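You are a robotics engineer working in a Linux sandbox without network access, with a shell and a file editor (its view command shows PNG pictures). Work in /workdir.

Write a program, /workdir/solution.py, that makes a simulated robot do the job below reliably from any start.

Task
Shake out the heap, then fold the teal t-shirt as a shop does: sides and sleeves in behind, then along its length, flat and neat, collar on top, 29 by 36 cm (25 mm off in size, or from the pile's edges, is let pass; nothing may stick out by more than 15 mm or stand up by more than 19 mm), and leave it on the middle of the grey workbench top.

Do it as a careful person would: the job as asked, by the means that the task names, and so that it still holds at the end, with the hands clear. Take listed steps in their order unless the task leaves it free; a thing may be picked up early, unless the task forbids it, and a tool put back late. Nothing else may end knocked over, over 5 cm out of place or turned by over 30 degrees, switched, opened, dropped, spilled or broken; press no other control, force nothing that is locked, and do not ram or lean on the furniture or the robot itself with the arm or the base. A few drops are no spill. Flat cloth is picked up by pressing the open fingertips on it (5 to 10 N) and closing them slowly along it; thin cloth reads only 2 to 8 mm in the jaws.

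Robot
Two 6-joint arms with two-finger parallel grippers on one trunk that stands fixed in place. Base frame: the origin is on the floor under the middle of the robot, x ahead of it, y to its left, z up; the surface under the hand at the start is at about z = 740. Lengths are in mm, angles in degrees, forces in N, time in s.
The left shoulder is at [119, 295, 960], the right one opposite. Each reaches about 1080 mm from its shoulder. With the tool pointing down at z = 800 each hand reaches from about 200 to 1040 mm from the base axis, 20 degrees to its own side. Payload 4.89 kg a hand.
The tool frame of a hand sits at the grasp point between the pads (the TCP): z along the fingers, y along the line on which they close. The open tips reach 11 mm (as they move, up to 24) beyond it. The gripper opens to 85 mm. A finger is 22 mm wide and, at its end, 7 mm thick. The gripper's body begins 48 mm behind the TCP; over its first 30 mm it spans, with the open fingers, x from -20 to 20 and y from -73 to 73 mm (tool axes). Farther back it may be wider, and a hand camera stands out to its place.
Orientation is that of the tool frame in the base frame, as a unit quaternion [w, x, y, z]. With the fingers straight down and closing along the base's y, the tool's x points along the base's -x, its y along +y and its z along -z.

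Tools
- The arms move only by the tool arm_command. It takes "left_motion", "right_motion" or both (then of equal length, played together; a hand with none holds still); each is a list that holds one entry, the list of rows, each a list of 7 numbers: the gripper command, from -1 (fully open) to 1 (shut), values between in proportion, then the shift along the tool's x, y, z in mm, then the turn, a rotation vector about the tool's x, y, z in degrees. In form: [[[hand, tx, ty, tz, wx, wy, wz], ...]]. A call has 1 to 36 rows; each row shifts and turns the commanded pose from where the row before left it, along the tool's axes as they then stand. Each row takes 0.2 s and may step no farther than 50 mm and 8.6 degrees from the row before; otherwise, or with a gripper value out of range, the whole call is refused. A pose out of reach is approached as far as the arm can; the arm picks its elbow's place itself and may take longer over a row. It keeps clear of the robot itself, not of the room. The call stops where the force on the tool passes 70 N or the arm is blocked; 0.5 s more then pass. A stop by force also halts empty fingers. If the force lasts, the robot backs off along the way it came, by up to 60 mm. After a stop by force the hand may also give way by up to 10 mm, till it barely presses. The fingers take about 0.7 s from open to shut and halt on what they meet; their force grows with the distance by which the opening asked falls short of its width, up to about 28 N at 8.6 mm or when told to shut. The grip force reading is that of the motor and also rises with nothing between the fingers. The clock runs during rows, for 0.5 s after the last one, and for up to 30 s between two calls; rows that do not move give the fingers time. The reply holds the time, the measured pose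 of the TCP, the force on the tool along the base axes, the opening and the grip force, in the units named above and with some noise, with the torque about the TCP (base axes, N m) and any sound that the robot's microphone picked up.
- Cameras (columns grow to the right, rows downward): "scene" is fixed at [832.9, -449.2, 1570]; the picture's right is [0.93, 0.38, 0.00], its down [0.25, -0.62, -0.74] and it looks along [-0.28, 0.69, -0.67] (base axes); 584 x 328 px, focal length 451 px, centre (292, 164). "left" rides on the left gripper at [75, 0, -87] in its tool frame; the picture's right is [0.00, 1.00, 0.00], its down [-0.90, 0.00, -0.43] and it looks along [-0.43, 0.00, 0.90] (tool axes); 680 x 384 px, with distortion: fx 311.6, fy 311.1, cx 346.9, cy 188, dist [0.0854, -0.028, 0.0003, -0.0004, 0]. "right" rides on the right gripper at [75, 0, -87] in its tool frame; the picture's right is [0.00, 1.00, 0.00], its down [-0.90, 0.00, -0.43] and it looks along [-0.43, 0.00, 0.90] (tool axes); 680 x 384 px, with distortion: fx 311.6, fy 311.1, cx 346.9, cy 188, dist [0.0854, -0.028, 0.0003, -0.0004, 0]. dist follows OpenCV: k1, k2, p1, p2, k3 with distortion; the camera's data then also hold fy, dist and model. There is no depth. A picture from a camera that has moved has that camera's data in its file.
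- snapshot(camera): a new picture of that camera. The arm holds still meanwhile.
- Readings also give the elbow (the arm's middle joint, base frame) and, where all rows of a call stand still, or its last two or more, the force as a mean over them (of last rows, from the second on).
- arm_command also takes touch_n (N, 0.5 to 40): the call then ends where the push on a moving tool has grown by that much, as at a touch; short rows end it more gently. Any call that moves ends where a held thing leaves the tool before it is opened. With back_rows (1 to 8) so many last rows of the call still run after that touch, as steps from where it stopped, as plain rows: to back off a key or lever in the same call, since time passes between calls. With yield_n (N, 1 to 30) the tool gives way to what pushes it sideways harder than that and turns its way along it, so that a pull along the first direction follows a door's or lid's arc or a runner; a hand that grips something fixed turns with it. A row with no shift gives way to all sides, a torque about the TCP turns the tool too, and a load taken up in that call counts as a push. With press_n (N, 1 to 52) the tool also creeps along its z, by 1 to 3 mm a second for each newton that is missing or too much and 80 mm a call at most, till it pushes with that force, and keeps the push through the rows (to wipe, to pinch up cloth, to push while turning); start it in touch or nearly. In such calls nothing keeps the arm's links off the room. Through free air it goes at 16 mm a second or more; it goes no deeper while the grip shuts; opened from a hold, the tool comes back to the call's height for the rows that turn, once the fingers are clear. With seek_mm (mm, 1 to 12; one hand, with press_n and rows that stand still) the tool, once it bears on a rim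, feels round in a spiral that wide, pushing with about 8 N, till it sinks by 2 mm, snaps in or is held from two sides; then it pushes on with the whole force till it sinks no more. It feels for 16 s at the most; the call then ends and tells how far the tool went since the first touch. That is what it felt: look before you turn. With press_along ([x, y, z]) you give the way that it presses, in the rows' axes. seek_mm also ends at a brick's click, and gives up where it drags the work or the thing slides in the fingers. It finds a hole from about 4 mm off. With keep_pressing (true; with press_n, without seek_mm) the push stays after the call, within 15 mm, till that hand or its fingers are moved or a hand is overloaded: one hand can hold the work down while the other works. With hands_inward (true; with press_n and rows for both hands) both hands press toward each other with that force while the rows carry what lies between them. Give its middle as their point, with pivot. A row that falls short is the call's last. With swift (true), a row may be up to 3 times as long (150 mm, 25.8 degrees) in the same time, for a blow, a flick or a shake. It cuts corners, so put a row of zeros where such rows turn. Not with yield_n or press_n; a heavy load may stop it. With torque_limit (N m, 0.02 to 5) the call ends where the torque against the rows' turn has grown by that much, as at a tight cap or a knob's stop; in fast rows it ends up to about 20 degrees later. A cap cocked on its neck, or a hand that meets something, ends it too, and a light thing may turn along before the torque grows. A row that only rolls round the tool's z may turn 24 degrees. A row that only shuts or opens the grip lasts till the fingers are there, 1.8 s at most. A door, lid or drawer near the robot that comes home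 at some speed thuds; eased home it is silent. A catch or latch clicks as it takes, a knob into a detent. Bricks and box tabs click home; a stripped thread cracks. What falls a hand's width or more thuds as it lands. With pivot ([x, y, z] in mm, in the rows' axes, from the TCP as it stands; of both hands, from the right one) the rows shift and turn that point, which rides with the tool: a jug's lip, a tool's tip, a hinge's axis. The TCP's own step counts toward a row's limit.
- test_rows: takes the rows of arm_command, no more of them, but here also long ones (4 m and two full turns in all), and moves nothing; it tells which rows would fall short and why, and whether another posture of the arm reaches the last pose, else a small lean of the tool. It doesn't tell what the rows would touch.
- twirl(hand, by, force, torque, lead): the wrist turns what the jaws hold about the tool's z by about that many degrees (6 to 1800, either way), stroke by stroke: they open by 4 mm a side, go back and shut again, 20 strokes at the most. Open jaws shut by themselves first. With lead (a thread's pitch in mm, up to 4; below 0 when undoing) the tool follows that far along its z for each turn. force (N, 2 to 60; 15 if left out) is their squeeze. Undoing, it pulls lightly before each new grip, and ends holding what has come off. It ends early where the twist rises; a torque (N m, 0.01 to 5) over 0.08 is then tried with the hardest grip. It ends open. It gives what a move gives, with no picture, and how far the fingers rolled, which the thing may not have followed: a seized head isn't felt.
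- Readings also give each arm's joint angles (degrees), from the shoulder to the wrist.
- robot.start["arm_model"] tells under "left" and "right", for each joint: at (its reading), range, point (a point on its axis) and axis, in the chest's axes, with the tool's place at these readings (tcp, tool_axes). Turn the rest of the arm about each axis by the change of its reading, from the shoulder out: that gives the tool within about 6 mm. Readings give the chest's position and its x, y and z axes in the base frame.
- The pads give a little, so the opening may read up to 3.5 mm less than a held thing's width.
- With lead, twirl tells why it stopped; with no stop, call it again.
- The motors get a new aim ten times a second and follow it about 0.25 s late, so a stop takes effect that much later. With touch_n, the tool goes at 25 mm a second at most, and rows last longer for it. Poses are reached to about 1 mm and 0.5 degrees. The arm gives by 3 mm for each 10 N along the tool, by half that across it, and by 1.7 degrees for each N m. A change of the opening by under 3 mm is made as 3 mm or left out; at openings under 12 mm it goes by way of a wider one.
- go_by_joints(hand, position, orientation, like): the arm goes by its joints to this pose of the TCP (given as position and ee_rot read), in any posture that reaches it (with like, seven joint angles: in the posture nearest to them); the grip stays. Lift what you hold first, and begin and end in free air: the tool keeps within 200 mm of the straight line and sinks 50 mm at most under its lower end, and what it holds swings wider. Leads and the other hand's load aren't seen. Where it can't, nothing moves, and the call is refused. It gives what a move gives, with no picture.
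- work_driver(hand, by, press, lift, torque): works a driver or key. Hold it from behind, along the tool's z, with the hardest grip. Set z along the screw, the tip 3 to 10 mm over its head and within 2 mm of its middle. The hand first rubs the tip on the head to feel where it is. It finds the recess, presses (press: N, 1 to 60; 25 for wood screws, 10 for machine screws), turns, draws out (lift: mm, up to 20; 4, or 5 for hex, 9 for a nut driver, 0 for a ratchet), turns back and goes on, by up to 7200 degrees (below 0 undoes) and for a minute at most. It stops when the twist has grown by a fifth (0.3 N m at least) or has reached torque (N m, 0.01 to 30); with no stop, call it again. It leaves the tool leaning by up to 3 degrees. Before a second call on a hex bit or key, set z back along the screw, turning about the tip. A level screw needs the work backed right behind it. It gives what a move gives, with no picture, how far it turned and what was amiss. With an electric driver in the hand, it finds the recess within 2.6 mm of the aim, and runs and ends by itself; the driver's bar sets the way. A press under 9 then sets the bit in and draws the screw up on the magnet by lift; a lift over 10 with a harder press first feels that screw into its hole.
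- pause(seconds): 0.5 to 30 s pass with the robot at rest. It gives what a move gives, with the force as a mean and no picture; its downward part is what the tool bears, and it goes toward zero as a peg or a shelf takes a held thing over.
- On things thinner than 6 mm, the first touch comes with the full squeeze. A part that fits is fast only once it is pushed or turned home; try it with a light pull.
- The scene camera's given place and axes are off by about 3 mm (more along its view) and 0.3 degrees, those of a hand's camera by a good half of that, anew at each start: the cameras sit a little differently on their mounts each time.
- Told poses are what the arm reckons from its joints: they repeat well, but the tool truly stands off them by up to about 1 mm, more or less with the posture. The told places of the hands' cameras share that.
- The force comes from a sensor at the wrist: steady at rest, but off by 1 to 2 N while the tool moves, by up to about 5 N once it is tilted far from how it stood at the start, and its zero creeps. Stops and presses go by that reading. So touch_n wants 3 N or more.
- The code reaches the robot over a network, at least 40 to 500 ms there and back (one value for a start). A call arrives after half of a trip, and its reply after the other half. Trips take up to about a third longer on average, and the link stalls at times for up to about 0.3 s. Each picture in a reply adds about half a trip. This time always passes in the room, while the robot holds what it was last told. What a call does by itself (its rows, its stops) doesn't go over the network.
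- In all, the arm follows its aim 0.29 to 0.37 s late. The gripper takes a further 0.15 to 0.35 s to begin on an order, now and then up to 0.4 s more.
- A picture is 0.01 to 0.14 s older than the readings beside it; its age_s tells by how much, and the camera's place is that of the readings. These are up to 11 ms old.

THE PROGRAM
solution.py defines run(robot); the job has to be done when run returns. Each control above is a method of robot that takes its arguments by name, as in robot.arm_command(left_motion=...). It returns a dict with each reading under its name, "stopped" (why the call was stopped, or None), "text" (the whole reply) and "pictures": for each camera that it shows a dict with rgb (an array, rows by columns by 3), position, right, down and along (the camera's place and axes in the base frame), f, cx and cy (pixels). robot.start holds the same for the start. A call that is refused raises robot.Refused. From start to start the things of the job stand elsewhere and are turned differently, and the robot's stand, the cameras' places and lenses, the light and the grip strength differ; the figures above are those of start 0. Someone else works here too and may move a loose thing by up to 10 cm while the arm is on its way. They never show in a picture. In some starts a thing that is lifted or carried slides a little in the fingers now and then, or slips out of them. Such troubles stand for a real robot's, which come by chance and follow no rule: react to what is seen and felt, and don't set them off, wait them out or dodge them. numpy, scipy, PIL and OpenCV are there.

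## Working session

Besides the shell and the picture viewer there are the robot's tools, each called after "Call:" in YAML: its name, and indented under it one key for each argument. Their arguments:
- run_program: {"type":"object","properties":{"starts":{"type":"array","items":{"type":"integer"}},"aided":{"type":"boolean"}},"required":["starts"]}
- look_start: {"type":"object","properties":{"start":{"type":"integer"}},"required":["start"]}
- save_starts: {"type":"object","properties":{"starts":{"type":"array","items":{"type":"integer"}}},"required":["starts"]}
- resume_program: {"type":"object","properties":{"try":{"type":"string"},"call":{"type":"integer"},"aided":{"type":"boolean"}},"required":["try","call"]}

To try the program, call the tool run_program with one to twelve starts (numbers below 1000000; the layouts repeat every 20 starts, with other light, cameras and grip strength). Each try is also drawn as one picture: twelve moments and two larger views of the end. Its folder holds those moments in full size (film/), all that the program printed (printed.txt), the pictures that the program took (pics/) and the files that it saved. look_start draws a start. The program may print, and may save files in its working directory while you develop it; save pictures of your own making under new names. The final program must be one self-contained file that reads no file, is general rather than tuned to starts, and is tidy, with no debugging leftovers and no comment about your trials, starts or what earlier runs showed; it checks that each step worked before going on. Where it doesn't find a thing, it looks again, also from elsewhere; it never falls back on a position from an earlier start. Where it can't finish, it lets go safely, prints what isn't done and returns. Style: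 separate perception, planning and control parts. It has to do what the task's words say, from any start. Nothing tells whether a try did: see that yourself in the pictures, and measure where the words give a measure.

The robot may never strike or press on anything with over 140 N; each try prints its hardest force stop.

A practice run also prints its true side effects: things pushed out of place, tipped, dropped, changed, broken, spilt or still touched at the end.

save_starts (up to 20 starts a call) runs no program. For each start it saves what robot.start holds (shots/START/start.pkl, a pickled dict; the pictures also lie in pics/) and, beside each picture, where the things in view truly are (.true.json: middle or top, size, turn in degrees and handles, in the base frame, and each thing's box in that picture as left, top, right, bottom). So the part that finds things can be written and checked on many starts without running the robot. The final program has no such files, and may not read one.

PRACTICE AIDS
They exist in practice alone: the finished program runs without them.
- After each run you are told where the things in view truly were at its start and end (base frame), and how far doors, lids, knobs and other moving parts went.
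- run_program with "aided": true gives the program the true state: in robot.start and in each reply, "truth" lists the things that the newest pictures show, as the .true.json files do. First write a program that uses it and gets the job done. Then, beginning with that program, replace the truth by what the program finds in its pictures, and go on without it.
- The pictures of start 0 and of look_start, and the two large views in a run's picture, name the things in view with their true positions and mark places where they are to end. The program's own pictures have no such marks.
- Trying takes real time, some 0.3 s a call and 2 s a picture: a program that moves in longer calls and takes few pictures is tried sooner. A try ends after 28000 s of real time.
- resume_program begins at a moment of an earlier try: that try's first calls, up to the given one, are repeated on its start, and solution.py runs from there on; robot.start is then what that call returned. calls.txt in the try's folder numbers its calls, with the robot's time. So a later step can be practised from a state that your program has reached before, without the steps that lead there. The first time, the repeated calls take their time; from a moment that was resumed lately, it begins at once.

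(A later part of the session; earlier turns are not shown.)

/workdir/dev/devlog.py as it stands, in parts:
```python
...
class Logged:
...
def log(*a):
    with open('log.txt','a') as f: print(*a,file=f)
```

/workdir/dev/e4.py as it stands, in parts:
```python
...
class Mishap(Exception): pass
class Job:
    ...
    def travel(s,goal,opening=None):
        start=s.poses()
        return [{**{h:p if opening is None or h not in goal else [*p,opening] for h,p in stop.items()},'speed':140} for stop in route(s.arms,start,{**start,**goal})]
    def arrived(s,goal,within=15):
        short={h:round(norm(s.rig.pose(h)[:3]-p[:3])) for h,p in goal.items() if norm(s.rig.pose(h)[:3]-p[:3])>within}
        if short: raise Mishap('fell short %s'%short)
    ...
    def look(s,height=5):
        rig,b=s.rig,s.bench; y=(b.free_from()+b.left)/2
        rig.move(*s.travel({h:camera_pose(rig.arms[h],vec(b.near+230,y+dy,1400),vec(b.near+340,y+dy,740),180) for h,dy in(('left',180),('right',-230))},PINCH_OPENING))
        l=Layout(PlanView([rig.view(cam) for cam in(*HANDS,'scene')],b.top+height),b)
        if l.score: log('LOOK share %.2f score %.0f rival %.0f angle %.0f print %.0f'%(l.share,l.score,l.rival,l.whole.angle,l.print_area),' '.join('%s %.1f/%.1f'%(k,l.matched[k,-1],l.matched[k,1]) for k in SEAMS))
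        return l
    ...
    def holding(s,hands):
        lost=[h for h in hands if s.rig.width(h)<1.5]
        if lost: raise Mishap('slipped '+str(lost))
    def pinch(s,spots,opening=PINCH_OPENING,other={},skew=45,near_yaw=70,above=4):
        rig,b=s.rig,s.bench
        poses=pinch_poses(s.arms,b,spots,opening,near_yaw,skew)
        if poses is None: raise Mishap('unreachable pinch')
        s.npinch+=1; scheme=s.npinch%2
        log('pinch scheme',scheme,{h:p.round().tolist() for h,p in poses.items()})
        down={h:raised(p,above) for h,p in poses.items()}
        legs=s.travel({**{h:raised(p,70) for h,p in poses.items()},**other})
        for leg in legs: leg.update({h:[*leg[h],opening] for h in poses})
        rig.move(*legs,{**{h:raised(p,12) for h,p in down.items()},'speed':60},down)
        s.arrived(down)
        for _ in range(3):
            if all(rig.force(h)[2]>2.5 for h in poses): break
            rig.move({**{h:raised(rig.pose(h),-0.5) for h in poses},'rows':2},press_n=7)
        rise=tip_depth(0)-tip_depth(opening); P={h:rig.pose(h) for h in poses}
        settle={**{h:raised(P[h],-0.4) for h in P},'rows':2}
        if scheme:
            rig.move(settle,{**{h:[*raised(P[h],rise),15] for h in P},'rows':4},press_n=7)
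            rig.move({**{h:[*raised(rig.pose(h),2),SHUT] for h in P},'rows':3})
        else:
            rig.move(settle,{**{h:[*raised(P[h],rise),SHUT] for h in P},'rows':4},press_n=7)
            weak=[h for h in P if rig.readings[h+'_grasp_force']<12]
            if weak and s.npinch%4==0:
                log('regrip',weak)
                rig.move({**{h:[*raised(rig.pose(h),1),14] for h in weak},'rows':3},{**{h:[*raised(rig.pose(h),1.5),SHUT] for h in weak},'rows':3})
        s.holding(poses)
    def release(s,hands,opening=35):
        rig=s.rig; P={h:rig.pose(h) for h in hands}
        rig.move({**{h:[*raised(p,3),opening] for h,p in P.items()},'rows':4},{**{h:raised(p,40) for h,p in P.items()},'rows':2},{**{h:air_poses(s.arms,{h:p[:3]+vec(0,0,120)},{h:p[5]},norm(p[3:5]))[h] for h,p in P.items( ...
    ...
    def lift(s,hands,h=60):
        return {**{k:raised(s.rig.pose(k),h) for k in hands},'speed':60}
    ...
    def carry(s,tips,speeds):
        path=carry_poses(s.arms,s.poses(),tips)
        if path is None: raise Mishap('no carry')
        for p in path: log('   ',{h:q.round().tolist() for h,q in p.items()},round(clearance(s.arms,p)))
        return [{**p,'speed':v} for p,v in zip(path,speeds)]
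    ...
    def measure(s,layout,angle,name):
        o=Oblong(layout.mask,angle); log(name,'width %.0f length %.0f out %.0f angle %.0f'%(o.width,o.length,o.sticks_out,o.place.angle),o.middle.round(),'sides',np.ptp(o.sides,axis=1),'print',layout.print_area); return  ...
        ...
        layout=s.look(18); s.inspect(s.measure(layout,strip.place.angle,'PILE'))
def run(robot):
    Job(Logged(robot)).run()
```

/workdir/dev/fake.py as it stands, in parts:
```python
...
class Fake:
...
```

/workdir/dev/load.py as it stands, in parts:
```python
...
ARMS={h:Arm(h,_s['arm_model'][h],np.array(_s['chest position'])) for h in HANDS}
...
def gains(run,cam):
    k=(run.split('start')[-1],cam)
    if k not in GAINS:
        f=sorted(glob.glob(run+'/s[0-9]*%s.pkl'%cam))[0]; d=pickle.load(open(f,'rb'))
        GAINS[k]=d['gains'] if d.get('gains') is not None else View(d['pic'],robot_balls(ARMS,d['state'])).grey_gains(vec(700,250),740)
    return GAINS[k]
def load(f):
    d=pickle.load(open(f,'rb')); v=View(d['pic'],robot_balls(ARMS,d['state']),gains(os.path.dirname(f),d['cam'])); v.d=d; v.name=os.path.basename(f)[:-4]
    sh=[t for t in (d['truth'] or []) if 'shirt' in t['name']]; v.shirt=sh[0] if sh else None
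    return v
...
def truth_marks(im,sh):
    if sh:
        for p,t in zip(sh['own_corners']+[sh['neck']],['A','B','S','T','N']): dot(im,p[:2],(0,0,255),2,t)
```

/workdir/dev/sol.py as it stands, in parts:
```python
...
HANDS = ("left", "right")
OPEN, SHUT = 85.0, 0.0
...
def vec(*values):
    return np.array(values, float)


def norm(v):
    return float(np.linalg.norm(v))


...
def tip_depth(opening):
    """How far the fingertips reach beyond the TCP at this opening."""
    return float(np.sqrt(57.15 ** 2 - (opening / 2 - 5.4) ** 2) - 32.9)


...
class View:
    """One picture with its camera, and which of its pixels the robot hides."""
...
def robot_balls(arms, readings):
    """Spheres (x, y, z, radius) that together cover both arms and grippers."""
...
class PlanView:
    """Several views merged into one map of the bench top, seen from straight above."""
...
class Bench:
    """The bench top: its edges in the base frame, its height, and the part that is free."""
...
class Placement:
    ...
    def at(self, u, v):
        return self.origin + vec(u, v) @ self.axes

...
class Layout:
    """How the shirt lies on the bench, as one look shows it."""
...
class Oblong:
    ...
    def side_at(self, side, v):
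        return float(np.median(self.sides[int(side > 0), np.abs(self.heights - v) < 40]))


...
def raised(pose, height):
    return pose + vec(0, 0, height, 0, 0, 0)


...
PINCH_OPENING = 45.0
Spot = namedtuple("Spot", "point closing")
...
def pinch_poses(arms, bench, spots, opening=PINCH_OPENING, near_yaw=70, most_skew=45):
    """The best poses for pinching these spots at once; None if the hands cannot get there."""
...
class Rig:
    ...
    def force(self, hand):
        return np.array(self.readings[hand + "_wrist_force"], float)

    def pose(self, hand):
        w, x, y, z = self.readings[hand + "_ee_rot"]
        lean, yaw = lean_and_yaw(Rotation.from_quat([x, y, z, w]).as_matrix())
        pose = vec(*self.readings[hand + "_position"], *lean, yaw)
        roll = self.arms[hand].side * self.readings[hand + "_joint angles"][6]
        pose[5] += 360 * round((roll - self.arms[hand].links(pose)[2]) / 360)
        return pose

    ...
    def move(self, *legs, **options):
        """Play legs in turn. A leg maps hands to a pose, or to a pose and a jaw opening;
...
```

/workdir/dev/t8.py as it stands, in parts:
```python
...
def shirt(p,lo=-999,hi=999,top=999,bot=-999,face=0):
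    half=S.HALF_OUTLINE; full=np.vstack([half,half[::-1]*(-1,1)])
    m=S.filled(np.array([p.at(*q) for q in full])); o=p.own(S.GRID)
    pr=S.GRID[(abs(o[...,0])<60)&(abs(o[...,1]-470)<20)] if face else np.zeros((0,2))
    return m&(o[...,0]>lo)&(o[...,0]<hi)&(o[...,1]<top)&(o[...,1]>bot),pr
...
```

View /tmp/a.png

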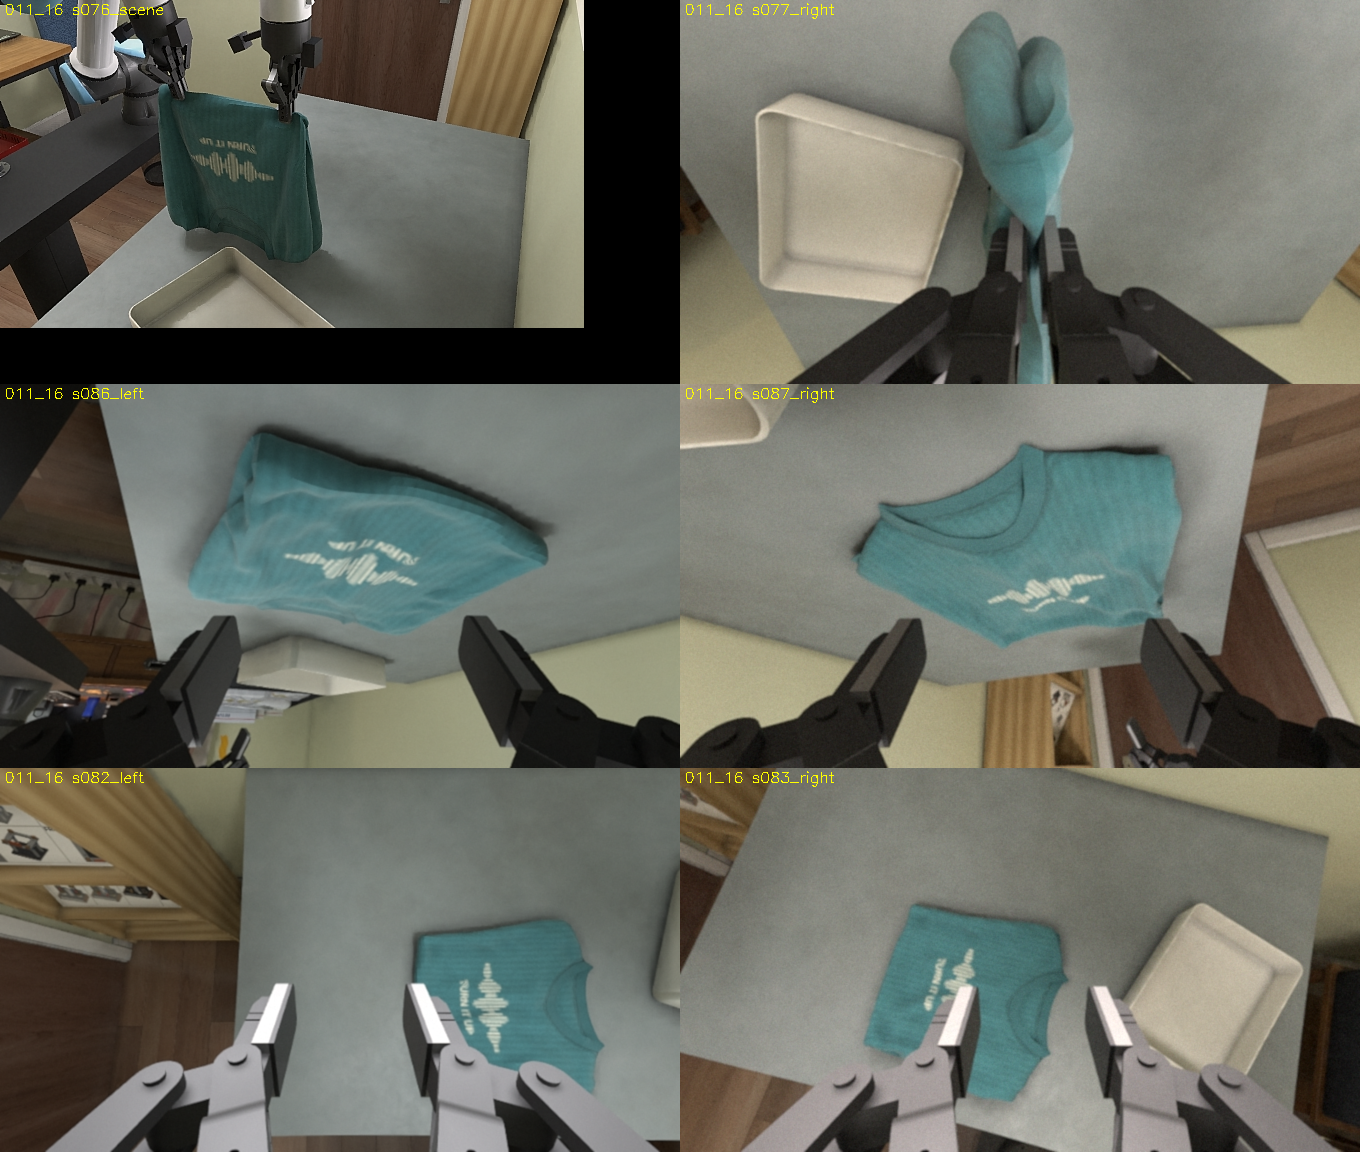

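```bash
cd /workdir/dev; cp e4.py job.py; python - <<'E'
import re
s=open('job.py').read()
s=s[:s.index("def run(robot):")]
open('job.py','w').write(s)
E
cat > x1.py <<'E'
import json,glob
def next_case():
    lines=open('/workdir/dev/queue.txt').read().strip().split('\n')
    open('/workdir/dev/queue.txt','w').write('\n'.join(lines[1:])+'\n')
    return eval('dict(%s)'%lines[0])
def saved_views(run,names,arms,gains):
    out=[]
    for n in names:
        d=pickle.load(open('/workdir/runs/%s/%s.pkl'%(run,n),'rb')); out.append(View(d['pic'],robot_balls(arms,d['state']),gains[d['cam']]))
    return out
class X(Job):
    def restore(s,run):
        *e,things,s.rig.gains=pickle.load(open('/workdir/runs/%s/bench.pkl'%run,'rb')); s.bench=Bench(*e); s.bench.things=things
    def pinch(s,spots,opening=PINCH_OPENING,other={},skew=45,near_yaw=70,above=4,force=7):
        rig,b=s.rig,s.bench
        poses=pinch_poses(s.arms,b,spots,opening,near_yaw,skew)
        if poses is None: raise Mishap('unreachable pinch')
        log('pinch',{h:p.round().tolist() for h,p in poses.items()})
        down={h:raised(p,above) for h,p in poses.items()}
        legs=s.travel({**{h:raised(p,70) for h,p in poses.items()},**other})
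        for leg in legs: leg.update({h:[*leg[h],opening] for h in poses})
        rig.move(*legs,{**{h:raised(p,12) for h,p in down.items()},'speed':60},down)
        s.arrived(down)
        for _ in range(3):
            if all(rig.force(h)[2]>2.5 for h in poses): break
            rig.move({**{h:raised(rig.pose(h),-0.5) for h in poses},'rows':2},press_n=force)
        rise=tip_depth(0)-tip_depth(opening); P={h:rig.pose(h) for h in poses}
        rig.move({**{h:raised(P[h],-0.4) for h in P},'rows':2},{**{h:[*raised(P[h],rise),SHUT] for h in P},'rows':4},press_n=force)
        weak=[h for h in P if rig.readings[h+'_grasp_force']<12]
        if weak and s.C.get('regrip'):
            rig.move({**{h:[*raised(rig.pose(h),1),14] for h in weak},'rows':3},{**{h:[*raised(rig.pose(h),1.5),SHUT] for h in weak},'rows':3})
        s.holding(poses)
    def fold_length(s,strip):
        rig,b,C=s.rig,s.bench,s.C; p=strip.place; v=strip.top-C.get('top',350)
        mid=(strip.side_at(1,v)+strip.side_at(-1,v))/2
        own={side:vec(mid+side*C['u'],v) for side in(-1,1)}
        sides=dict(zip(HANDS,sorted(own,key=lambda k:-p.at(*own[k])[0])))
        spots={h:Spot(p.at(*own[k]),p.angle) for h,k in sides.items()}
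        s.pinch(spots,opening=C.get('open',48),near_yaw=0,above=4,force=C.get('force',7),skew=C.get('skew',0))
        H=C.get('H',345); e=C.get('e',3); va=v+C.get('go',340); v1=va-C.get('back',370)
        steps=[(v+3,35),(v+(va-v)*0.1,100),(v+(va-v)*0.5,H*0.75),(va,H),(va-50,H-25),(va-200,170),(v1+50,60),(v1+15,30),(v1,24)]
        tips=[{h:vec(*p.at(own[k][0]+k*e*min(z/100,1),w),b.top+z) for h,k in sides.items()} for w,z in steps]
        f,g=C.get('up',45),C.get('down',45); legs=s.carry(tips,[35,f,f,f,g,g,g,min(g,45),20])
        rig.move(*legs); s.holding(HANDS); s.release(HANDS,30)
    def report(s,angle):
        layout=s.look(18); o=s.measure(layout,angle,'PILE'); w=o.sides[1]-o.sides[0]
        sh=s.robot.shirt(); c=np.array(sh['corners'])[:,:2] if sh else None
        line='%s | widths %s len %.0f mid %s'%(s.C,[int(np.median(a)) for a in np.array_split(w,5)],o.length,o.middle.round())
        if sh: line+=' | true sides %s top %d hem %.0f'%(np.linalg.norm(c-np.roll(c,1,0),axis=1).round(),sh['top_z'],norm(np.subtract(*sh['own_corners'][:2])))
        print(line); open('/workdir/dev/results.txt','a').write(os.getcwd().split('/')[-1]+' '+line+'\n')
        return o
def run(robot):
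    s=X(Logged(robot)); s.C=next_case(); run_='011_start16'; s.restore(run_)
    layout=Layout(PlanView(saved_views(run_,['s067_left','s068_right','s069_scene'],s.arms,s.rig.gains),750),s.bench)
    strip=s.measure(layout,-89,'STRIP')
    s.fold_length(strip); o=s.report(strip.place.angle)
    if s.C.get('press'):
        for dv in (-110,0,110):
            pts={h:o.place.at(k*125,(o.top+o.bottom)/2+dv) for h,k in(('left',-1),('right',1))}
            if pts['left'][0]<pts['right'][0]: pts={'left':pts['right'],'right':pts['left']}
            poses=pinch_poses(s.arms,s.bench,{h:Spot(q,o.place.angle) for h,q in pts.items()},45,0,45)
            s.rig.move(*s.travel({h:raised(q,70) for h,q in poses.items()},45),{h:raised(q,8) for h,q in poses.items()})
            s.rig.move({**{h:raised(s.rig.pose(h),-0.5) for h in HANDS},'rows':6},press_n=25)
            s.rig.move(s.lift(HANDS,70))
        s.report(strip.place.angle)
E
cat > build.py <<'E'
"""build.py EXP... : solution.py = parts + experiment files (development build)"""
import sys,glob
src=''.join(open(f).read() for f in sorted(glob.glob('/workdir/dev/parts/*.py')))
open('/workdir/dev/sol.py','w').write(src)
if len(sys.argv)>1:
    src+='\n\nimport sys; sys.path.insert(0,"/workdir/dev")\nfrom devlog import Logged\n'+''.join(open(f).read() for f in sys.argv[1:])
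    open('/workdir/solution.py','w').write(src)
E
python build.py job.py x1.py; cat fake.py | head -60
python - <<'E'
from load import *
b=Bench(345,1145,-344,870,740)
for u in (105,90,75,60):
    for x in (600,650,700,750):
        P=pinch_poses(ARMS,b,{'left':Spot(vec(x+u,403),-89),'right':Spot(vec(x-u,403),-89)},48,0,0)
        P2=pinch_poses(ARMS,b,{'left':Spot(vec(x+u,403),-89),'right':Spot(vec(x-u,403),-89)},48,0,45)
        print(u,x,P and {h:p[3:].round().tolist() for h,p in P.items()},P2 and {h:p[3:].round().tolist() for h,p in P2.items()})
E
```

```text
"""A kinematic stand-in for the robot: catches crashes and bad rows before a real run."""
import pickle,numpy as np,sys,os,glob
from scipy.spatial.transform import Rotation as Rot
sys.path.insert(0,'/workdir/dev')
import sol
class Fake:
    class Refused(Exception): pass
    def __init__(s,k,pics):
        s.start=pickle.load(open('/workdir/shots/%d/start.pkl'%k,'rb')); s.r={k:v for k,v in s.start.items() if k!='pictures'}
        s.arms={h:sol.Arm(h,s.start['arm_model'][h],np.array(s.start['chest position'])) for h in sol.HANDS}
        s.pics=pics; s.at={}; s.yaw={h:0 for h in sol.HANDS}
    def arm_command(s,**kw):
        r=dict(s.r); n=0; T={}
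        for h in sol.HANDS:
            if h+'_motion' not in kw: continue
            rows=kw[h+'_motion'][0][:4 if 'touch_n' in kw else 99]; n=len(rows); assert 1<=n<=36
            p=np.array(r[h+'_position']); q=r[h+'_ee_rot']; R=Rot.from_quat([*q[1:],q[0]]); f=3 if kw.get('swift') else 1
            for i,row in enumerate(rows):
                assert np.linalg.norm(row[1:4])<=50*f and np.linalg.norm(row[4:])<=8.6*f and abs(row[0])<=1,(h,i,row)
                p=p+R.apply(row[1:4]); R=R*Rot.from_rotvec(row[4:],degrees=True)
                l,y=sol.lean_and_yaw(R.as_matrix()); s.yaw[h]+=sol.wrap(y-s.yaw[h]); pose=sol.vec(*p,*l,s.yaw[h])
                T.setdefault(h,[]).append(pose)
                if not s.arms[h].reaches(pose,-3): print('UNREACHABLE',h,i,pose.round().tolist(),np.round(np.linalg.norm(s.arms[h].links(pose)[0]-s.arms[h].base)),np.round(s.arms[h].links(pose)[2:],2))
            q=R.as_quat(); r[h+'_position']=p.tolist(); r[h+'_ee_rot']=[q[3],*q[:3]]; r[h+'_width']=max(4,(1-row[0])*42.5); r[h+'_grasp_force']=30 if row[0]>0.95 else 0
            j=list(r[h+'_joint angles']); j[6]=s.arms[h].side*s.arms[h].links(pose)[2]; r[h+'_joint angles']=j
            r[h+'_wrist_force']=[0,0,7 if 'press_n' in kw else 0]
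        for h in T: s.at[h]=T[h][-1]
        if len(s.at)==2:
            g=[sol.clearance(s.arms,{h:T[h][i] if h in T else s.at[h] for h in sol.HANDS}) for i in range(n)]
            if min(g)<15: print('ARMS CLOSE',np.round(g).astype(int).tolist(),{h:T[h][int(np.argmin(g))].round().tolist() for h in T})
        r['time']+=n*0.2+0.8; r['stopped']='touch' if 'touch_n' in kw else None; r['text']=''; s.r=r; return r
    def pause(s,seconds): return s.r
    def snapshot(s,camera): return {'pictures':{camera:s.pics(camera)}}
105 600 {'left': [0.0, 0.0, 1.0], 'right': [20.0, 0.0, 1.0]} {'left': [0.0, 0.0, 1.0], 'right': [20.0, 0.0, 1.0]}
105 650 {'left': [0.0, 0.0, 1.0], 'right': [28.0, 0.0, 1.0]} {'left': [0.0, 0.0, 1.0], 'right': [28.0, 0.0, 1.0]}
105 700 {'left': [0.0, 0.0, 1.0], 'right': [35.0, 1.0, 1.0]} {'left': [0.0, 0.0, 1.0], 'right': [35.0, 1.0, 1.0]}
105 750 None {'left': [0.0, 0.0, 1.0], 'right': [34.0, 10.0, 16.0]}
90 600 {'left': [0.0, 0.0, 1.0], 'right': [20.0, 0.0, 1.0]} {'left': [0.0, 0.0, 1.0], 'right': [20.0, 0.0, 1.0]}
90 650 {'left': [0.0, 0.0, 1.0], 'right': [28.0, 0.0, 1.0]} {'left': [0.0, 0.0, 1.0], 'right': [28.0, 0.0, 1.0]}
90 700 {'left': [0.0, 0.0, 1.0], 'right': [45.0, 1.0, 181.0]} {'left': [0.0, 0.0, 1.0], 'right': [27.0, 8.0, 16.0]}
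90 750 None {'left': [0.0, 0.0, 1.0], 'right': [30.0, 18.0, 31.0]}
75 600 {'left': [0.0, 0.0, 1.0], 'right': [20.0, 0.0, 1.0]} {'left': [0.0, 0.0, 1.0], 'right': [20.0, 0.0, 1.0]}
75 650 {'left': [0.0, 0.0, 1.0], 'right': [35.0, 1.0, 1.0]} {'left': [0.0, 0.0, 1.0], 'right': [35.0, 1.0, 1.0]}
75 700 None {'left': [0.0, 0.0, 1.0], 'right': [34.0, 10.0, 16.0]}
75 750 None {'left': [0.0, 0.0, 1.0], 'right': [30.0, 18.0, 31.0]}
60 600 {'left': [0.0, 0.0, 1.0], 'right': [35.0, 1.0, 1.0]} {'left': [0.0, 0.0, 1.0], 'right': [35.0, 1.0, 1.0]}
60 650 {'left': [0.0, 0.0, 1.0], 'right': [35.0, 1.0, 1.0]} {'left': [0.0, 0.0, 1.0], 'right': [35.0, 1.0, 1.0]}
60 700 None {'left': [-10.0, -0.0, 1.0], 'right': [34.0, 10.0, 16.0]}
60 750 None {'left': [-10.0, -0.0, 1.0], 'right': [24.0, 25.0, 46.0]}
```

```bash
cd /workdir/dev; cat > queue.txt <<'E'
u=105,up=130,down=130,skew=45,press=1
u=75,up=130,down=130,skew=45
u=75,up=45,down=45,skew=45
E
cat > t10.py <<'E'
import sys,os,pickle,shutil; sys.path.insert(0,'/workdir/dev'); sys.path.insert(0,'/workdir')
from fake import Fake
os.makedirs('/tmp/dry_start16',exist_ok=True); os.chdir('/tmp/dry_start16'); open('log.txt','w')
shutil.copy('/workdir/dev/queue.txt','/tmp/queue.bak'); res=open('/workdir/dev/results.txt').read() if os.path.exists('/workdir/dev/results.txt') else ''
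import solution
P={c:pickle.load(open('/workdir/runs/011_start16/%s_%s.pkl'%(n,c),'rb')) for n,c in(('s082','left'),('s083','right'),('s084','scene'))}
try:
  for _ in open('/tmp/queue.bak').read().strip().split('\n'):
    f=Fake(16,lambda c:P[c]['pic']); st=pickle.load(open('/workdir/runs/011_start16/s069_scene.pkl','rb'))['state']; f.r.update(st); f.start.update(st)
    solution.run(f)
finally:
    shutil.copy('/tmp/queue.bak','/workdir/dev/queue.txt'); open('/workdir/dev/results.txt','w').write(res)
E
python t10.py; cut -c1-200 /tmp/dry_start16/log.txt | head -40
```

```text
{'u': 105, 'up': 130, 'down': 130, 'skew': 45, 'press': 1} | widths [298, 302, 322, 351, 350] len 352 mid [590. 318.] | true sides [657. 282. 647. 280.] top 767 hem 164
{'u': 105, 'up': 130, 'down': 130, 'skew': 45, 'press': 1} | widths [298, 302, 322, 351, 350] len 352 mid [590. 318.] | true sides [657. 282. 647. 280.] top 767 hem 164
UNREACHABLE left 0 [575.0, 641.0, 1286.0, 35.0, 0.0, -180.0] 581.0 [-222.29    0.42]
UNREACHABLE left 1 [575.0, 641.0, 1286.0, 35.0, 0.0, -180.0] 581.0 [-222.29    0.42]
UNREACHABLE left 2 [595.0, 617.0, 1240.0, 31.0, 0.0, -198.0] 562.0 [-236.04    0.35]
UNREACHABLE left 3 [615.0, 594.0, 1195.0, 28.0, 0.0, -216.0] 548.0 [-250.      0.28]
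UNREACHABLE left 4 [635.0, 570.0, 1149.0, 24.0, 0.0, -233.0] 538.0 [-2.6416e+02  2.2000e-01]
UNREACHABLE left 5 [655.0, 546.0, 1104.0, 21.0, 0.0, -251.0] 533.0 [-2.785e+02  1.700e-01]
UNREACHABLE left 6 [675.0, 523.0, 1058.0, 17.0, 0.0, -269.0] 533.0 [-2.9302e+02  1.2000e-01]
UNREACHABLE left 7 [695.0, 499.0, 1013.0, 14.0, 0.0, -287.0] 539.0 [-3.0773e+02  9.0000e-02]
UNREACHABLE left 8 [715.0, 476.0, 967.0, 10.0, 0.0, -305.0] 550.0 [-3.2261e+02  5.0000e-02]
UNREACHABLE left 9 [735.0, 452.0, 922.0, 7.0, 0.0, -323.0] 566.0 [-3.3769e+02  3.0000e-02]
UNREACHABLE left 10 [755.0, 428.0, 877.0, 3.0, 0.0, -341.0] 587.0 [-3.5295e+02  1.0000e-02]
UNREACHABLE left 11 [775.0, 405.0, 831.0, 0.0, -0.0, -359.0] 613.0 [-368.4    0. ]
UNREACHABLE left 12 [775.0, 405.0, 831.0, 0.0, -0.0, -359.0] 613.0 [-368.4    0. ]
UNREACHABLE left 13 [775.0, 405.0, 831.0, 0.0, -0.0, -359.0] 613.0 [-368.4    0. ]
UNREACHABLE left 14 [775.0, 405.0, 831.0, 0.0, -0.0, -359.0] 613.0 [-368.4    0. ]
UNREACHABLE left 15 [775.0, 405.0, 831.0, 0.0, -0.0, -359.0] 613.0 [-368.4    0. ]
UNREACHABLE left 16 [775.0, 405.0, 831.0, 0.0, -0.0, -359.0] 613.0 [-368.4    0. ]
UNREACHABLE left 17 [775.0, 405.0, 831.0, 0.0, -0.0, -359.0] 613.0 [-368.4    0. ]
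UNREACHABLE left 18 [775.0, 405.0, 831.0, 0.0, -0.0, -359.0] 613.0 [-368.4    0. ]
UNREACHABLE left 19 [775.0, 405.0, 831.0, 0.0, -0.0, -359.0] 613.0 [-368.4    0. ]
UNREACHABLE left 20 [775.0, 405.0, 831.0, 0.0, -0.0, -359.0] 613.0 [-368.4    0. ]
UNREACHABLE left 21 [775.0, 405.0, 831.0, 0.0, -0.0, -359.0] 613.0 [-368.4    0. ]
UNREACHABLE left 22 [775.0, 405.0, 777.0, 0.0, -0.0, -359.0] 606.0 [-368.4    0. ]
UNREACHABLE left 23 [775.0, 405.0, 765.0, 0.0, -0.0, -359.0] 605.0 [-368.4    0. ]
UNREACHABLE right 0 [560.0, 93.0, 1321.0, 18.0, 5.0, -164.0] 779.0 [-2.007e+02  1.300e-01]
UNREACHABLE right 1 [545.0, -37.0, 1356.0, 3.0, 2.0, -164.0] 796.0 [-1.8982e+02  2.0000e-02]
UNREACHABLE right 2 [545.0, -37.0, 1356.0, 3.0, 2.0, -164.0] 796.0 [-1.8982e+02  2.0000e-02]
UNREACHABLE right 3 [545.0, -37.0, 1356.0, 3.0, 2.0, -164.0] 796.0 [-1.8982e+02  2.0000e-02]
UNREACHABLE right 4 [545.0, -37.0, 1356.0, 3.0, 2.0, -164.0] 796.0 [-1.8982e+02  2.0000e-02]
UNREACHABLE right 5 [545.0, -37.0, 1356.0, 3.0, 2.0, -164.0] 796.0 [-1.8982e+02  2.0000e-02]
UNREACHABLE right 6 [545.0, -37.0, 1356.0, 3.0, 2.0, -164.0] 796.0 [-1.8982e+02  2.0000e-02]
UNREACHABLE right 7 [545.0, -37.0, 1356.0, 3.0, 2.0, -164.0] 796.0 [-1.8982e+02  2.0000e-02]
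UNREACHABLE right 8 [545.0, -37.0, 1356.0, 3.0, 2.0, -164.0] 796.0 [-1.8982e+02  2.0000e-02]
UNREACHABLE right 9 [545.0, -37.0, 1356.0, 3.0, 2.0, -164.0] 796.0 [-1.8982e+02  2.0000e-02]
UNREACHABLE right 10 [545.0, -37.0, 1356.0, 3.0, 2.0, -164.0] 796.0 [-1.8982e+02  2.0000e-02]
UNREACHABLE right 11 [545.0, -37.0, 1356.0, 3.0, 2.0, -164.0] 796.0 [-1.8982e+02  2.0000e-02]
UNREACHABLE right 12 [552.0, 7.0, 1304.0, 6.0, 3.0, -182.0] 768.0 [-211.38    0.  ]
UNREACHABLE right 13 [559.0, 51.0, 1251.0, 8.0, 4.0, -200.0] 746.0 [-2.3263e+02  2.0000e-02]
UNREACHABLE right 14 [566.0, 94.0, 1199.0, 10.0, 4.0, -218.0] 730.0 [-2.5358e+02  5.0000e-02]
UNREACHABLE right 15 [573.0, 138.0, 1147.0, 13.0, 5.0, -236.0] 720.0 [-2.7421e+02  7.0000e-02]
UNREACHABLE right 16 [580.0, 181.0, 1095.0, 15.0, 5.0, -254.0] 717.0 [-2.9456e+02  1.0000e-01]
UNREACHABLE right 17 [588.0, 225.0, 1043.0, 17.0, 6.0, -272.0] 721.0 [-3.1463e+02  1.4000e-01]
UNREACHABLE right 18 [595.0, 268.0, 990.0, 20.0, 6.0, -290.0] 732.0 [-3.3444e+02  1.7000e-01]
UNREACHABLE right 19 [602.0, 312.0, 938.0, 22.0, 7.0, -308.0] 750.0 [-3.5399e+02  2.0000e-01]
UNREACHABLE right 20 [609.0, 355.0, 886.0, 25.0, 7.0, -326.0] 774.0 [-3.7332e+02  2.4000e-01]
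UNREACHABLE right 21 [616.0, 399.0, 834.0, 27.0, 8.0, -344.0] 805.0 [-3.9243e+02  2.7000e-01]
UNREACHABLE right 22 [616.0, 399.0, 780.0, 27.0, 8.0, -344.0] 803.0 [-3.9243e+02  2.7000e-01]
UNREACHABLE right 23 [616.0, 399.0, 768.0, 27.0, 8.0, -344.0] 804.0 [-3.9243e+02  2.7000e-01]
UNREACHABLE left 0 [775.0, 405.0, 765.0, 0.0, -0.0, -359.0] 605.0 [-368.4    0. ]
UNREACHABLE left 1 [775.0, 405.0, 765.0, 0.0, -0.0, -359.0] 605.0 [-368.4    0. ]
UNREACHABLE right 0 [616.0, 399.0, 768.0, 27.0, 8.0, -344.0] 804.0 [-3.9243e+02  2.7000e-01]
UNREACHABLE right 1 [616.0, 399.0, 767.0, 27.0, 8.0, -344.0] 804.0 [-3.9243e+02  2.7000e-01]
UNREACHABLE left 0 [775.0, 405.0, 764.0, 0.0, -0.0, -359.0] 605.0 [-368.4    0. ]
UNREACHABLE left 1 [775.0, 405.0, 764.0, 0.0, -0.0, -359.0] 605.0 [-368.4    0. ]
UNREACHABLE left 2 [775.0, 405.0, 765.0, 0.0, -0.0, -359.0] 605.0 [-368.4    0. ]
UNREACHABLE left 3 [775.0, 405.0, 766.0, 0.0, -0.0, -359.0] 605.0 [-368.4    0. ]
UNREACHABLE left 4 [775.0, 405.0, 767.0, 0.0, -0.0, -359.0] 605.0 [-368.4    0. ]
UNREACHABLE left 5 [775.0, 405.0, 767.0, 0.0, -0.0, -359.0] 605.0 [-368.4    0. ]
UNREACHABLE right 0 [616.0, 399.0, 767.0, 27.0, 8.0, -344.0] 804.0 [-3.9243e+02  2.7000e-01]
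UNREACHABLE right 1 [616.0, 399.0, 767.0, 27.0, 8.0, -344.0] 804.0 [-3.9243e+02  2.7000e-01]
UNREACHABLE right 2 [616.0, 399.0, 768.0, 27.0, 8.0, -344.0] 804.0 [-3.9243e+02  2.7000e-01]
UNREACHABLE right 3 [616.0, 399.0, 769.0, 27.0, 8.0, -344.0] 804.0 [-3.9243e+02  2.7000e-01]
UNREACHABLE right 4 [616.0, 399.0, 769.0, 27.0, 8.0, -344.0] 804.0 [-3.9243e+02  2.7000e-01]
UNREACHABLE right 5 [616.0, 399.0, 770.0, 27.0, 8.0, -344.0] 804.0 [-3.9243e+02  2.7000e-01]
STRIP width 288 length 680 out 10 angle -89 [700. 393.] sides [16. 16.] print 4700.0
pinch {'left': [805.0, 406.0, 761.0, 0.0, 0.0, 1.0], 'right': [583.0, 401.0, 764.0, 35.0, 1.0, 1.0]}
  #1 [   0 +0] t=163.8 (+3.2, 12 rows) {'swift': True} L [805, 406, 765] F[0, 0, 0] w48.0 g0 R [583, 401, 768] F[0, 0, 0] w48.0 g0  
  #2 [   0 +0] t=165.0 (+1.2, 2 rows) {'press_n': 7} L [805, 406, 765] F[0, 0, 7] w48.0 g0 R [583, 401, 767] F[0, 0, 7] w48.0 g0  
  #3 [   0 +0] t=167.0 (+2.0, 6 rows) {'press_n': 7} L [805, 406, 767] F[0, 0, 7] w4.0 g30 R [583, 401, 770] F[0, 0, 7] w4.0 g30  
    {'left': [806.0, 403.0, 799.0, 0.0, 0.0, 1.0], 'right': [589.0, 392.0, 800.0, 14.0, 14.0, 1.0]} 80
    {'left': [809.0, 372.0, 864.0, 0.0, 0.0, 1.0], 'right': [587.0, 361.0, 865.0, 14.0, 14.0, 1.0]} 84
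    {'left': [812.0, 236.0, 1023.0, 0.0, 0.0, 1.0], 'right': [593.0, 228.0, 1024.0, 7.0, 7.0, 1.0]} 61
    {'left': [812.0, 69.0, 1110.0, 7.0, -7.0, 1.0], 'right': [596.0, 58.0, 1110.0, 7.0, 7.0, 1.0]} 55
    {'left': [814.0, 116.0, 1084.0, 0.0, 0.0, 1.0], 'right': [595.0, 108.0, 1085.0, 7.0, 7.0, 1.0]} 67
    {'left': [811.0, 266.0, 934.0, 0.0, 0.0, 1.0], 'right': [592.0, 258.0, 935.0, 7.0, 7.0, 1.0]} 60
    {'left': [807.0, 386.0, 824.0, 0.0, 0.0, 1.0], 'right': [588.0, 375.0, 825.0, 14.0, 14.0, 1.0]} 82
    {'left': [806.0, 421.0, 794.0, 0.0, 0.0, 1.0], 'right': [588.0, 410.0, 795.0, 14.0, 14.0, 1.0]} 80
    {'left': [805.0, 436.0, 788.0, 0.0, 0.0, 1.0], 'right': [585.0, 423.0, 789.0, 21.0, 21.0, 1.0]} 92
  #4 [   1 +0] t=170.8 (+3.8, 15 rows) {'swift': True} L [805, 436, 788] F[0, 0, 0] w4.0 g30 R [585, 423, 789] F[0, 0, 0] w4.0 g30  
  #5 [   1 +0] t=173.2 (+2.4, 8 rows)  L [805, 436, 908] F[0, 0, 0] w30.0 g0 R [585, 423, 909] F[0, 0, 0] w30.0 g0  
  #6 [   1 +0] t=176.0 (+2.8, 10 rows) {'swift': True} L [574, 642, 1286] F[0, 0, 0] w45.0 g0 R [575, 224, 1286] F[0, 0, 0] w45.0 g0  
  #7 snap left 
  #8 snap right 
  #9 snap scene 
LOOK share 0.31 score 638 rival 520 angle 37 print 4638 hem 0.0/0.0 side 0.0/0.2 cuff 0.0/0.7 shoulder 0.0/0.9 neck 0.0/0.5
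PILE width 322 length 352 out 19 angle -90 [590. 318.] sides [32. 32.] print 4637.5
  #10 [   1 +0] t=179.2 (+3.2, 12 rows) {'swift': True} L [715, 428, 770] F[0, 0, 0] w45.0 g0 R [462, 427, 771] F[0, 0, 0] w45.0 g0  
  #11 [   1 +0] t=181.2 (+2.0, 6 rows) {'press_n': 25} L [715, 428, 769] F[0, 0, 7] w45.0 g0 R [462, 427, 771] F[0, 0, 7] w45.0 g0  
  #12 [   1 +0] t=182.4 (+1.2, 2 rows) {'swift': True} L [715, 428, 839] F[0, 0, 0] w45.0 g0 R [462, 427, 841] F[0, 0, 0] w45.0 g0  
  #13 [   1 +0] t=184.0 (+1.6, 4 rows) {'swift': True} L [715, 318, 770] F[0, 0, 0] w45.0 g0 R [465, 318, 770] F[0, 0, 0] w45.0 g0  
  #14 [   1 +0] t=186.0 (+2.0, 6 rows) {'press_n': 25} L [715, 318, 769] F[0, 0, 7] w45.0 g0 R [465, 318, 769] F[0, 0, 7] w45.0 g0  
  #15 [   1 +0] t=187.2 (+1.2, 2 rows) {'swift': True} L [715, 318, 839] F[0, 0, 0] w45.0 g0 R [465, 318, 839] F[0, 0, 0] w45.0 g0  
  #16 [   1 +0] t=188.6 (+1.4, 3 rows) {'swift': True} L [715, 208, 770] F[0, 0, 0] w45.0 g0 R [465, 208, 770] F[0, 0, 0] w45.0 g0  
  #17 [   1 +0] t=190.6 (+2.0, 6 rows) {'press_n': 25} L [715, 208, 769] F[0, 0, 7] w45.0 g0 R [465, 208, 769] F[0, 0, 7] w45.0 g0  
  #18 [   1 +0] t=191.8 (+1.2, 2 rows) {'swift': True} L [715, 208, 839] F[0, 0, 0] w45.0 g0 R [465, 208, 839] F[0, 0, 0] w45.0 g0  
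  #19 [   1 +0] t=196.6 (+4.8, 20 rows) {'swift': True} L [574, 642, 1286] F[0, 0, 0] w45.0 g0 R [575, 224, 1286] F[0, 0, 0] w45.0 g0  
  #20 snap left 
  #21 snap right 
  #22 snap scene 
LOOK share 0.31 score 638 rival 520 angle 37 print 4638 hem 0.0/0.0 side 0.0/0.2 cuff 0.0/0.7 shoulder 0.0/0.9 neck 0.0/0.5
PILE width 322 length 352 out 19 angle -90 [590. 318.] sides [32. 32.] print 4637.5
STRIP width 288 length 680 out 10 angle -89 [700. 393.] sides [16. 16.] print 4700.0
pinch {'left': [775.0, 405.0, 761.0, 0.0, 0.0, 1.0], 'right': [616.0, 399.0, 764.0, 27.0, 8.0, 16.0]}
  #1 [   0 +0] t=166.2 (+5.6, 24 rows) {'swift': True} L [775, 405, 765] F[0, 0, 0] w48.0 g0 R [616, 399, 768] F[0, 0, 0] w48.0 g0  Traceback (most recent call last):
  File "/workdir/dev/t10.py", line 10, in <module>
    solution.run(f)
    ~~~~~~~~~~~~^^^
  File "/workdir/solution.py", line 1237, in run
    s.fold_length(strip); o=s.report(strip.place.angle)
    ~~~~~~~~~~~~~^^^^^^^
  File "/workdir/solution.py", line 1224, in fold_length
    f,g=C.get('up',45),C.get('down',45); legs=s.carry(tips,[35,f,f,f,g,g,g,min(g,45),20])
                                              ~~~~~~~^^^^^^^^^^^^^^^^^^^^^^^^^^^^^^^^^^^^
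  File "/workdir/solution.py", line 1113, in carry
    if path is None: raise Mishap('no carry')
                     ^^^^^^^^^^^^^^^^^^^^^^^^
solution.Mishap: no carry
```

```bash
cd /workdir/dev; sed -i 's/f.start.update(st)/f.start.update(st); f.yaw={"left":180,"right":180}/' t10.py; python t10.py | cut -c1-200 | head -20; cat queue.txt
```

```text
{'u': 105, 'up': 130, 'down': 130, 'skew': 45, 'press': 1} | widths [298, 302, 322, 351, 350] len 352 mid [590. 318.] | true sides [657. 282. 647. 280.] top 767 hem 164
{'u': 105, 'up': 130, 'down': 130, 'skew': 45, 'press': 1} | widths [298, 302, 322, 351, 350] len 352 mid [590. 318.] | true sides [657. 282. 647. 280.] top 767 hem 164
{'u': 75, 'up': 130, 'down': 130, 'skew': 45} | widths [298, 302, 322, 351, 350] len 352 mid [590. 318.] | true sides [657. 282. 647. 280.] top 767 hem 164
{'u': 75, 'up': 45, 'down': 45, 'skew': 45} | widths [298, 302, 322, 351, 350] len 352 mid [590. 318.] | true sides [657. 282. 647. 280.] top 767 hem 164
u=105,up=130,down=130,skew=45,press=1
u=75,up=130,down=130,skew=45
u=75,up=45,down=45,skew=45
```

Call:
resume_program:
  try: "011_start16"
  call: 69
  aided: true

```text
start 16: the program ran to its end; ended at 203 s after 22 calls; force stops 0; side effects: none; picture: runs/012_start16/film.png
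truly, at the start (base frame, mm): teal t-shirt middle [692.0, 276.0, 786.0], its own corners (two of the hem, then the upper outer ends) [[594.0, 318.0, 742.0], [625.0, 300.0, 741.0], [595.0, 237.0, 770.0], [596.0, 250.0, 744.0]], the middle of its top edge [750.0, 255.0, 819.0], 12% lying open; washing basket middle [707.0, -123.0, 775.0], turned 161.0 degrees
truly, at the end (base frame, mm): middle of the grey workbench top top [705.0, 260.0, 740.0], turned -90.0 degrees; teal t-shirt middle [697.0, 295.0, 750.0], its own corners (two of the hem, then the upper outer ends) [[870.0, 139.0, 755.0], [535.0, 144.0, 750.0], [669.0, 193.0, 747.0], [724.0, 218.0, 745.0]], the middle of its top edge [697.0, 131.0, 744.0], 33% lying open
{'u': 105, 'up': 130, 'down': 130, 'skew': 45, 'press': 1} | widths [306, 323, 340, 360, 378] len 351 mid [697. 283.] | true sides [381. 313. 286. 296.] top 786 hem 333
{'u': 105, 'up': 130, 'down': 130, 'skew': 45, 'press': 1} | widths [306, 320, 341, 359, 380] len 346 mid [698. 285.] | true sides [384. 313. 292. 294.] top 782 hem 335
```

Call:
resume_program:
  try: "011_start16"
  call: 69
  aided: true

```text
start 16: the program ran to its end; ended at 187 s after 9 calls; force stops 0; side effects: none; picture: runs/013_start16/film.png
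truly, at the start (base frame, mm): teal t-shirt middle [692.0, 276.0, 786.0], its own corners (two of the hem, then the upper outer ends) [[594.0, 318.0, 742.0], [625.0, 300.0, 741.0], [595.0, 237.0, 770.0], [596.0, 250.0, 744.0]], the middle of its top edge [750.0, 255.0, 819.0], 12% lying open; washing basket middle [707.0, -123.0, 775.0], turned 161.0 degrees
truly, at the end (base frame, mm): middle of the grey workbench top top [705.0, 260.0, 740.0], turned -90.0 degrees; teal t-shirt middle [701.0, 294.0, 752.0], its own corners (two of the hem, then the upper outer ends) [[864.0, 141.0, 775.0], [619.0, 145.0, 748.0], [704.0, 207.0, 748.0], [697.0, 226.0, 749.0]], the middle of its top edge [699.0, 117.0, 747.0], 31% lying open
{'u': 75, 'up': 130, 'down': 130, 'skew': 45} | widths [290, 298, 312, 324, 332] len 346 mid [704. 282.] | true sides [302. 327. 315. 287.] top 786 hem 247
```

Call:
resume_program:
  try: "011_start16"
  call: 69
  aided: true

```text
start 16: the program ran to its end; ended at 190 s after 9 calls; force stops 0; side effects: none; picture: runs/014_start16/film.png
truly, at the start (base frame, mm): teal t-shirt middle [692.0, 276.0, 786.0], its own corners (two of the hem, then the upper outer ends) [[594.0, 318.0, 742.0], [625.0, 300.0, 741.0], [595.0, 237.0, 770.0], [596.0, 250.0, 744.0]], the middle of its top edge [750.0, 255.0, 819.0], 12% lying open; washing basket middle [707.0, -123.0, 775.0], turned 161.0 degrees
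truly, at the end (base frame, mm): middle of the grey workbench top top [705.0, 260.0, 740.0], turned -90.0 degrees; teal t-shirt middle [701.0, 294.0, 752.0], its own corners (two of the hem, then the upper outer ends) [[853.0, 134.0, 756.0], [626.0, 139.0, 747.0], [676.0, 224.0, 755.0], [742.0, 218.0, 745.0]], the middle of its top edge [700.0, 117.0, 745.0], 31% lying open
{'u': 75, 'up': 45, 'down': 45, 'skew': 45} | widths [292, 300, 310, 328, 332] len 350 mid [704. 278.] | true sides [302. 336. 306. 286.] top 789 hem 227
```

```bash
cd /workdir; cat dev/results.txt; for r in $(ls -d runs/* | tail -3); do echo $r; grep -E "press_n|swift" $r/log.txt | cut -c1-190; done
```

```text
012_start16 {'u': 105, 'up': 130, 'down': 130, 'skew': 45, 'press': 1} | widths [306, 323, 340, 360, 378] len 351 mid [697. 283.] | true sides [381. 313. 286. 296.] top 786 hem 333
012_start16 {'u': 105, 'up': 130, 'down': 130, 'skew': 45, 'press': 1} | widths [306, 320, 341, 359, 380] len 346 mid [698. 285.] | true sides [384. 313. 292. 294.] top 782 hem 335
013_start16 {'u': 75, 'up': 130, 'down': 130, 'skew': 45} | widths [290, 298, 312, 324, 332] len 346 mid [704. 282.] | true sides [302. 327. 315. 287.] top 786 hem 247
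014_start16 {'u': 75, 'up': 45, 'down': 45, 'skew': 45} | widths [292, 300, 310, 328, 332] len 350 mid [704. 278.] | true sides [302. 336. 306. 286.] top 789 hem 227
runs/012_start16
  #1 [   8 +8] t=164.4 (+3.5, 12 rows) {'swift': True} L [805, 405, 766] F[0.3, -0.3, 2.0] w48.3 g0 R [584, 399, 768] F[0.8, -0.7, 2.7] w48.3 g0 
  #2 [  18 +10] t=165.6 (+1.2, 2 rows) {'press_n': 7} L [805, 405, 765] F[0.1, 0.0, 5.2] w48.3 g0 R [585, 400, 767] F[-0.8, -1.8, 5.6] w48.3 g0 
  #3 [  91 +73] t=172.3 (+6.7, 6 rows) {'press_n': 7} L [806, 405, 768] F[-0.2, -0.4, 5.9] w7.2 g14 R [586, 400, 770] F[0.1, 0.4, 6.8] w6.5 g9 
  #4 [ 130 +39] t=176.4 (+4.1, 15 rows) {'swift': True} L [805, 436, 786] F[0.4, -0.4, 0.4] w6.8 g13 R [586, 422, 785] F[0.4, -1.7, 0.6] w6.1 g9 
  #6 [ 147 +1] t=182.4 (+2.9, 10 rows) {'swift': True} L [573, 639, 1287] F[-0.1, 1.0, -0.6] w44.8 g0 R [577, 224, 1286] F[0.3, -0.7, 0.2] w45.2 g0 
  #10 [ 157 +7] t=186.2 (+3.8, 12 rows) {'swift': True} L [820, 395, 771] F[-0.3, -0.7, 3.8] w44.8 g0 R [560, 391, 775] F[0.0, -0.5, 4.5] w45.6 g0 
  #11 [ 183 +25] t=188.8 (+2.6, 6 rows) {'press_n': 25} L [821, 394, 768] F[-4.1, -0.4, 24.4] w46.7 g6 R [567, 392, 770] F[-4.4, -2.4, 21.3] w46.4 g5 
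  #12 [ 191 +8] t=190.0 (+1.2, 2 rows) {'swift': True} L [820, 395, 824] F[-0.3, 0.3, -0.2] w44.8 g0 R [570, 391, 827] F[0.3, -0.2, 0.1] w44.1 g0 stopped in row 2 (left hand): the held thing
  #13 [ 195 +4] t=191.5 (+1.5, 4 rows) {'swift': True} L [822, 285, 771] F[-0.1, -0.3, 3.3] w44.8 g0 R [573, 281, 772] F[-0.2, -1.5, 6.0] w44.5 g1 
  #14 [ 216 +21] t=193.4 (+1.9, 6 rows) {'press_n': 25} L [822, 286, 767] F[-3.9, 0.9, 24.9] w46.7 g5 R [572, 283, 768] F[-1.9, 0.5, 25.3] w47.1 g8 
  #15 [ 229 +13] t=194.4 (+1.0, 2 rows) {'swift': True} L [822, 286, 823] F[-0.8, -0.3, -0.9] w44.8 g0 R [572, 281, 824] F[-0.2, -0.3, 0.3] w44.1 g0 stopped in row 2 (left hand): the held th
  #16 [ 235 +6] t=195.8 (+1.4, 3 rows) {'swift': True} L [824, 175, 771] F[0.0, -0.4, 0.8] w44.8 g0 R [574, 170, 770] F[-0.6, -0.1, 0.9] w44.1 g0 
  #17 [ 263 +28] t=198.4 (+2.6, 6 rows) {'press_n': 25} L [825, 176, 764] F[-2.8, 3.7, 24.1] w47.1 g7 R [574, 173, 764] F[-1.9, 1.6, 23.2] w47.5 g6 
  #18 [ 273 +10] t=199.4 (+1.0, 2 rows) {'swift': True} L [824, 176, 821] F[-0.6, 0.4, -0.7] w44.5 g0 R [574, 171, 820] F[-0.1, -0.7, -0.8] w44.1 g0 stopped in row 2 (right hand): the held t
  #19 [ 276 +3] t=202.3 (+2.9, 10 rows) {'swift': True} L [574, 641, 1286] F[0.1, 0.5, -0.3] w44.5 g0 R [576, 223, 1286] F[0.2, -0.8, -0.1] w44.1 g0 
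runs/013_start16
  #1 [  10 +9] t=167.0 (+6.1, 24 rows) {'swift': True} L [775, 405, 766] F[0.1, 0.8, 1.3] w48.3 g0 R [616, 398, 768] F[-0.2, -0.8, 2.5] w48.3 g0 
  #2 [  17 +8] t=168.1 (+1.1, 2 rows) {'press_n': 7} L [775, 405, 765] F[-0.6, 0.6, 4.7] w48.3 g0 R [618, 398, 767] F[-1.3, -0.9, 4.6] w48.3 g0 
  #3 [  81 +64] t=174.8 (+6.7, 6 rows) {'press_n': 7} L [775, 404, 768] F[-0.7, 0.9, 5.1] w7.2 g11 R [619, 399, 770] F[-0.4, -1.4, 5.9] w4.2 g29 
  #4 [ 129 +47] t=178.7 (+3.9, 14 rows) {'swift': True} L [775, 435, 785] F[-0.6, -0.6, -0.3] w6.8 g9 R [615, 422, 786] F[0.6, -1.6, 0.4] w4.2 g30 
  #6 [ 156 +3] t=186.8 (+5.2, 22 rows) {'swift': True} L [574, 641, 1285] F[0.3, 1.0, 0.2] w44.8 g0 R [577, 222, 1286] F[0.4, -0.6, -0.1] w44.8 g0 
runs/014_start16
  #1 [  14 +13] t=166.9 (+6.0, 24 rows) {'swift': True} L [775, 404, 766] F[-0.6, 0.3, 1.4] w48.3 g0 R [616, 398, 768] F[-0.1, -0.9, 2.1] w48.3 g0 
  #2 [  25 +11] t=168.1 (+1.2, 2 rows) {'press_n': 7} L [775, 405, 765] F[-1.3, 0.6, 4.9] w48.3 g0 R [617, 398, 768] F[-1.1, -1.7, 4.6] w48.3 g0 
  #3 [  93 +68] t=174.8 (+6.7, 6 rows) {'press_n': 7} L [775, 405, 768] F[-0.3, -1.5, 6.2] w6.8 g10 R [619, 399, 770] F[-0.9, -0.1, 5.9] w4.6 g29 
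  #6 [ 165 +3] t=189.6 (+5.3, 22 rows) {'swift': True} L [574, 642, 1286] F[0.0, 0.5, 0.0] w45.6 g0 R [576, 223, 1286] F[0.3, -1.3, -0.1] w45.2 g0 
```

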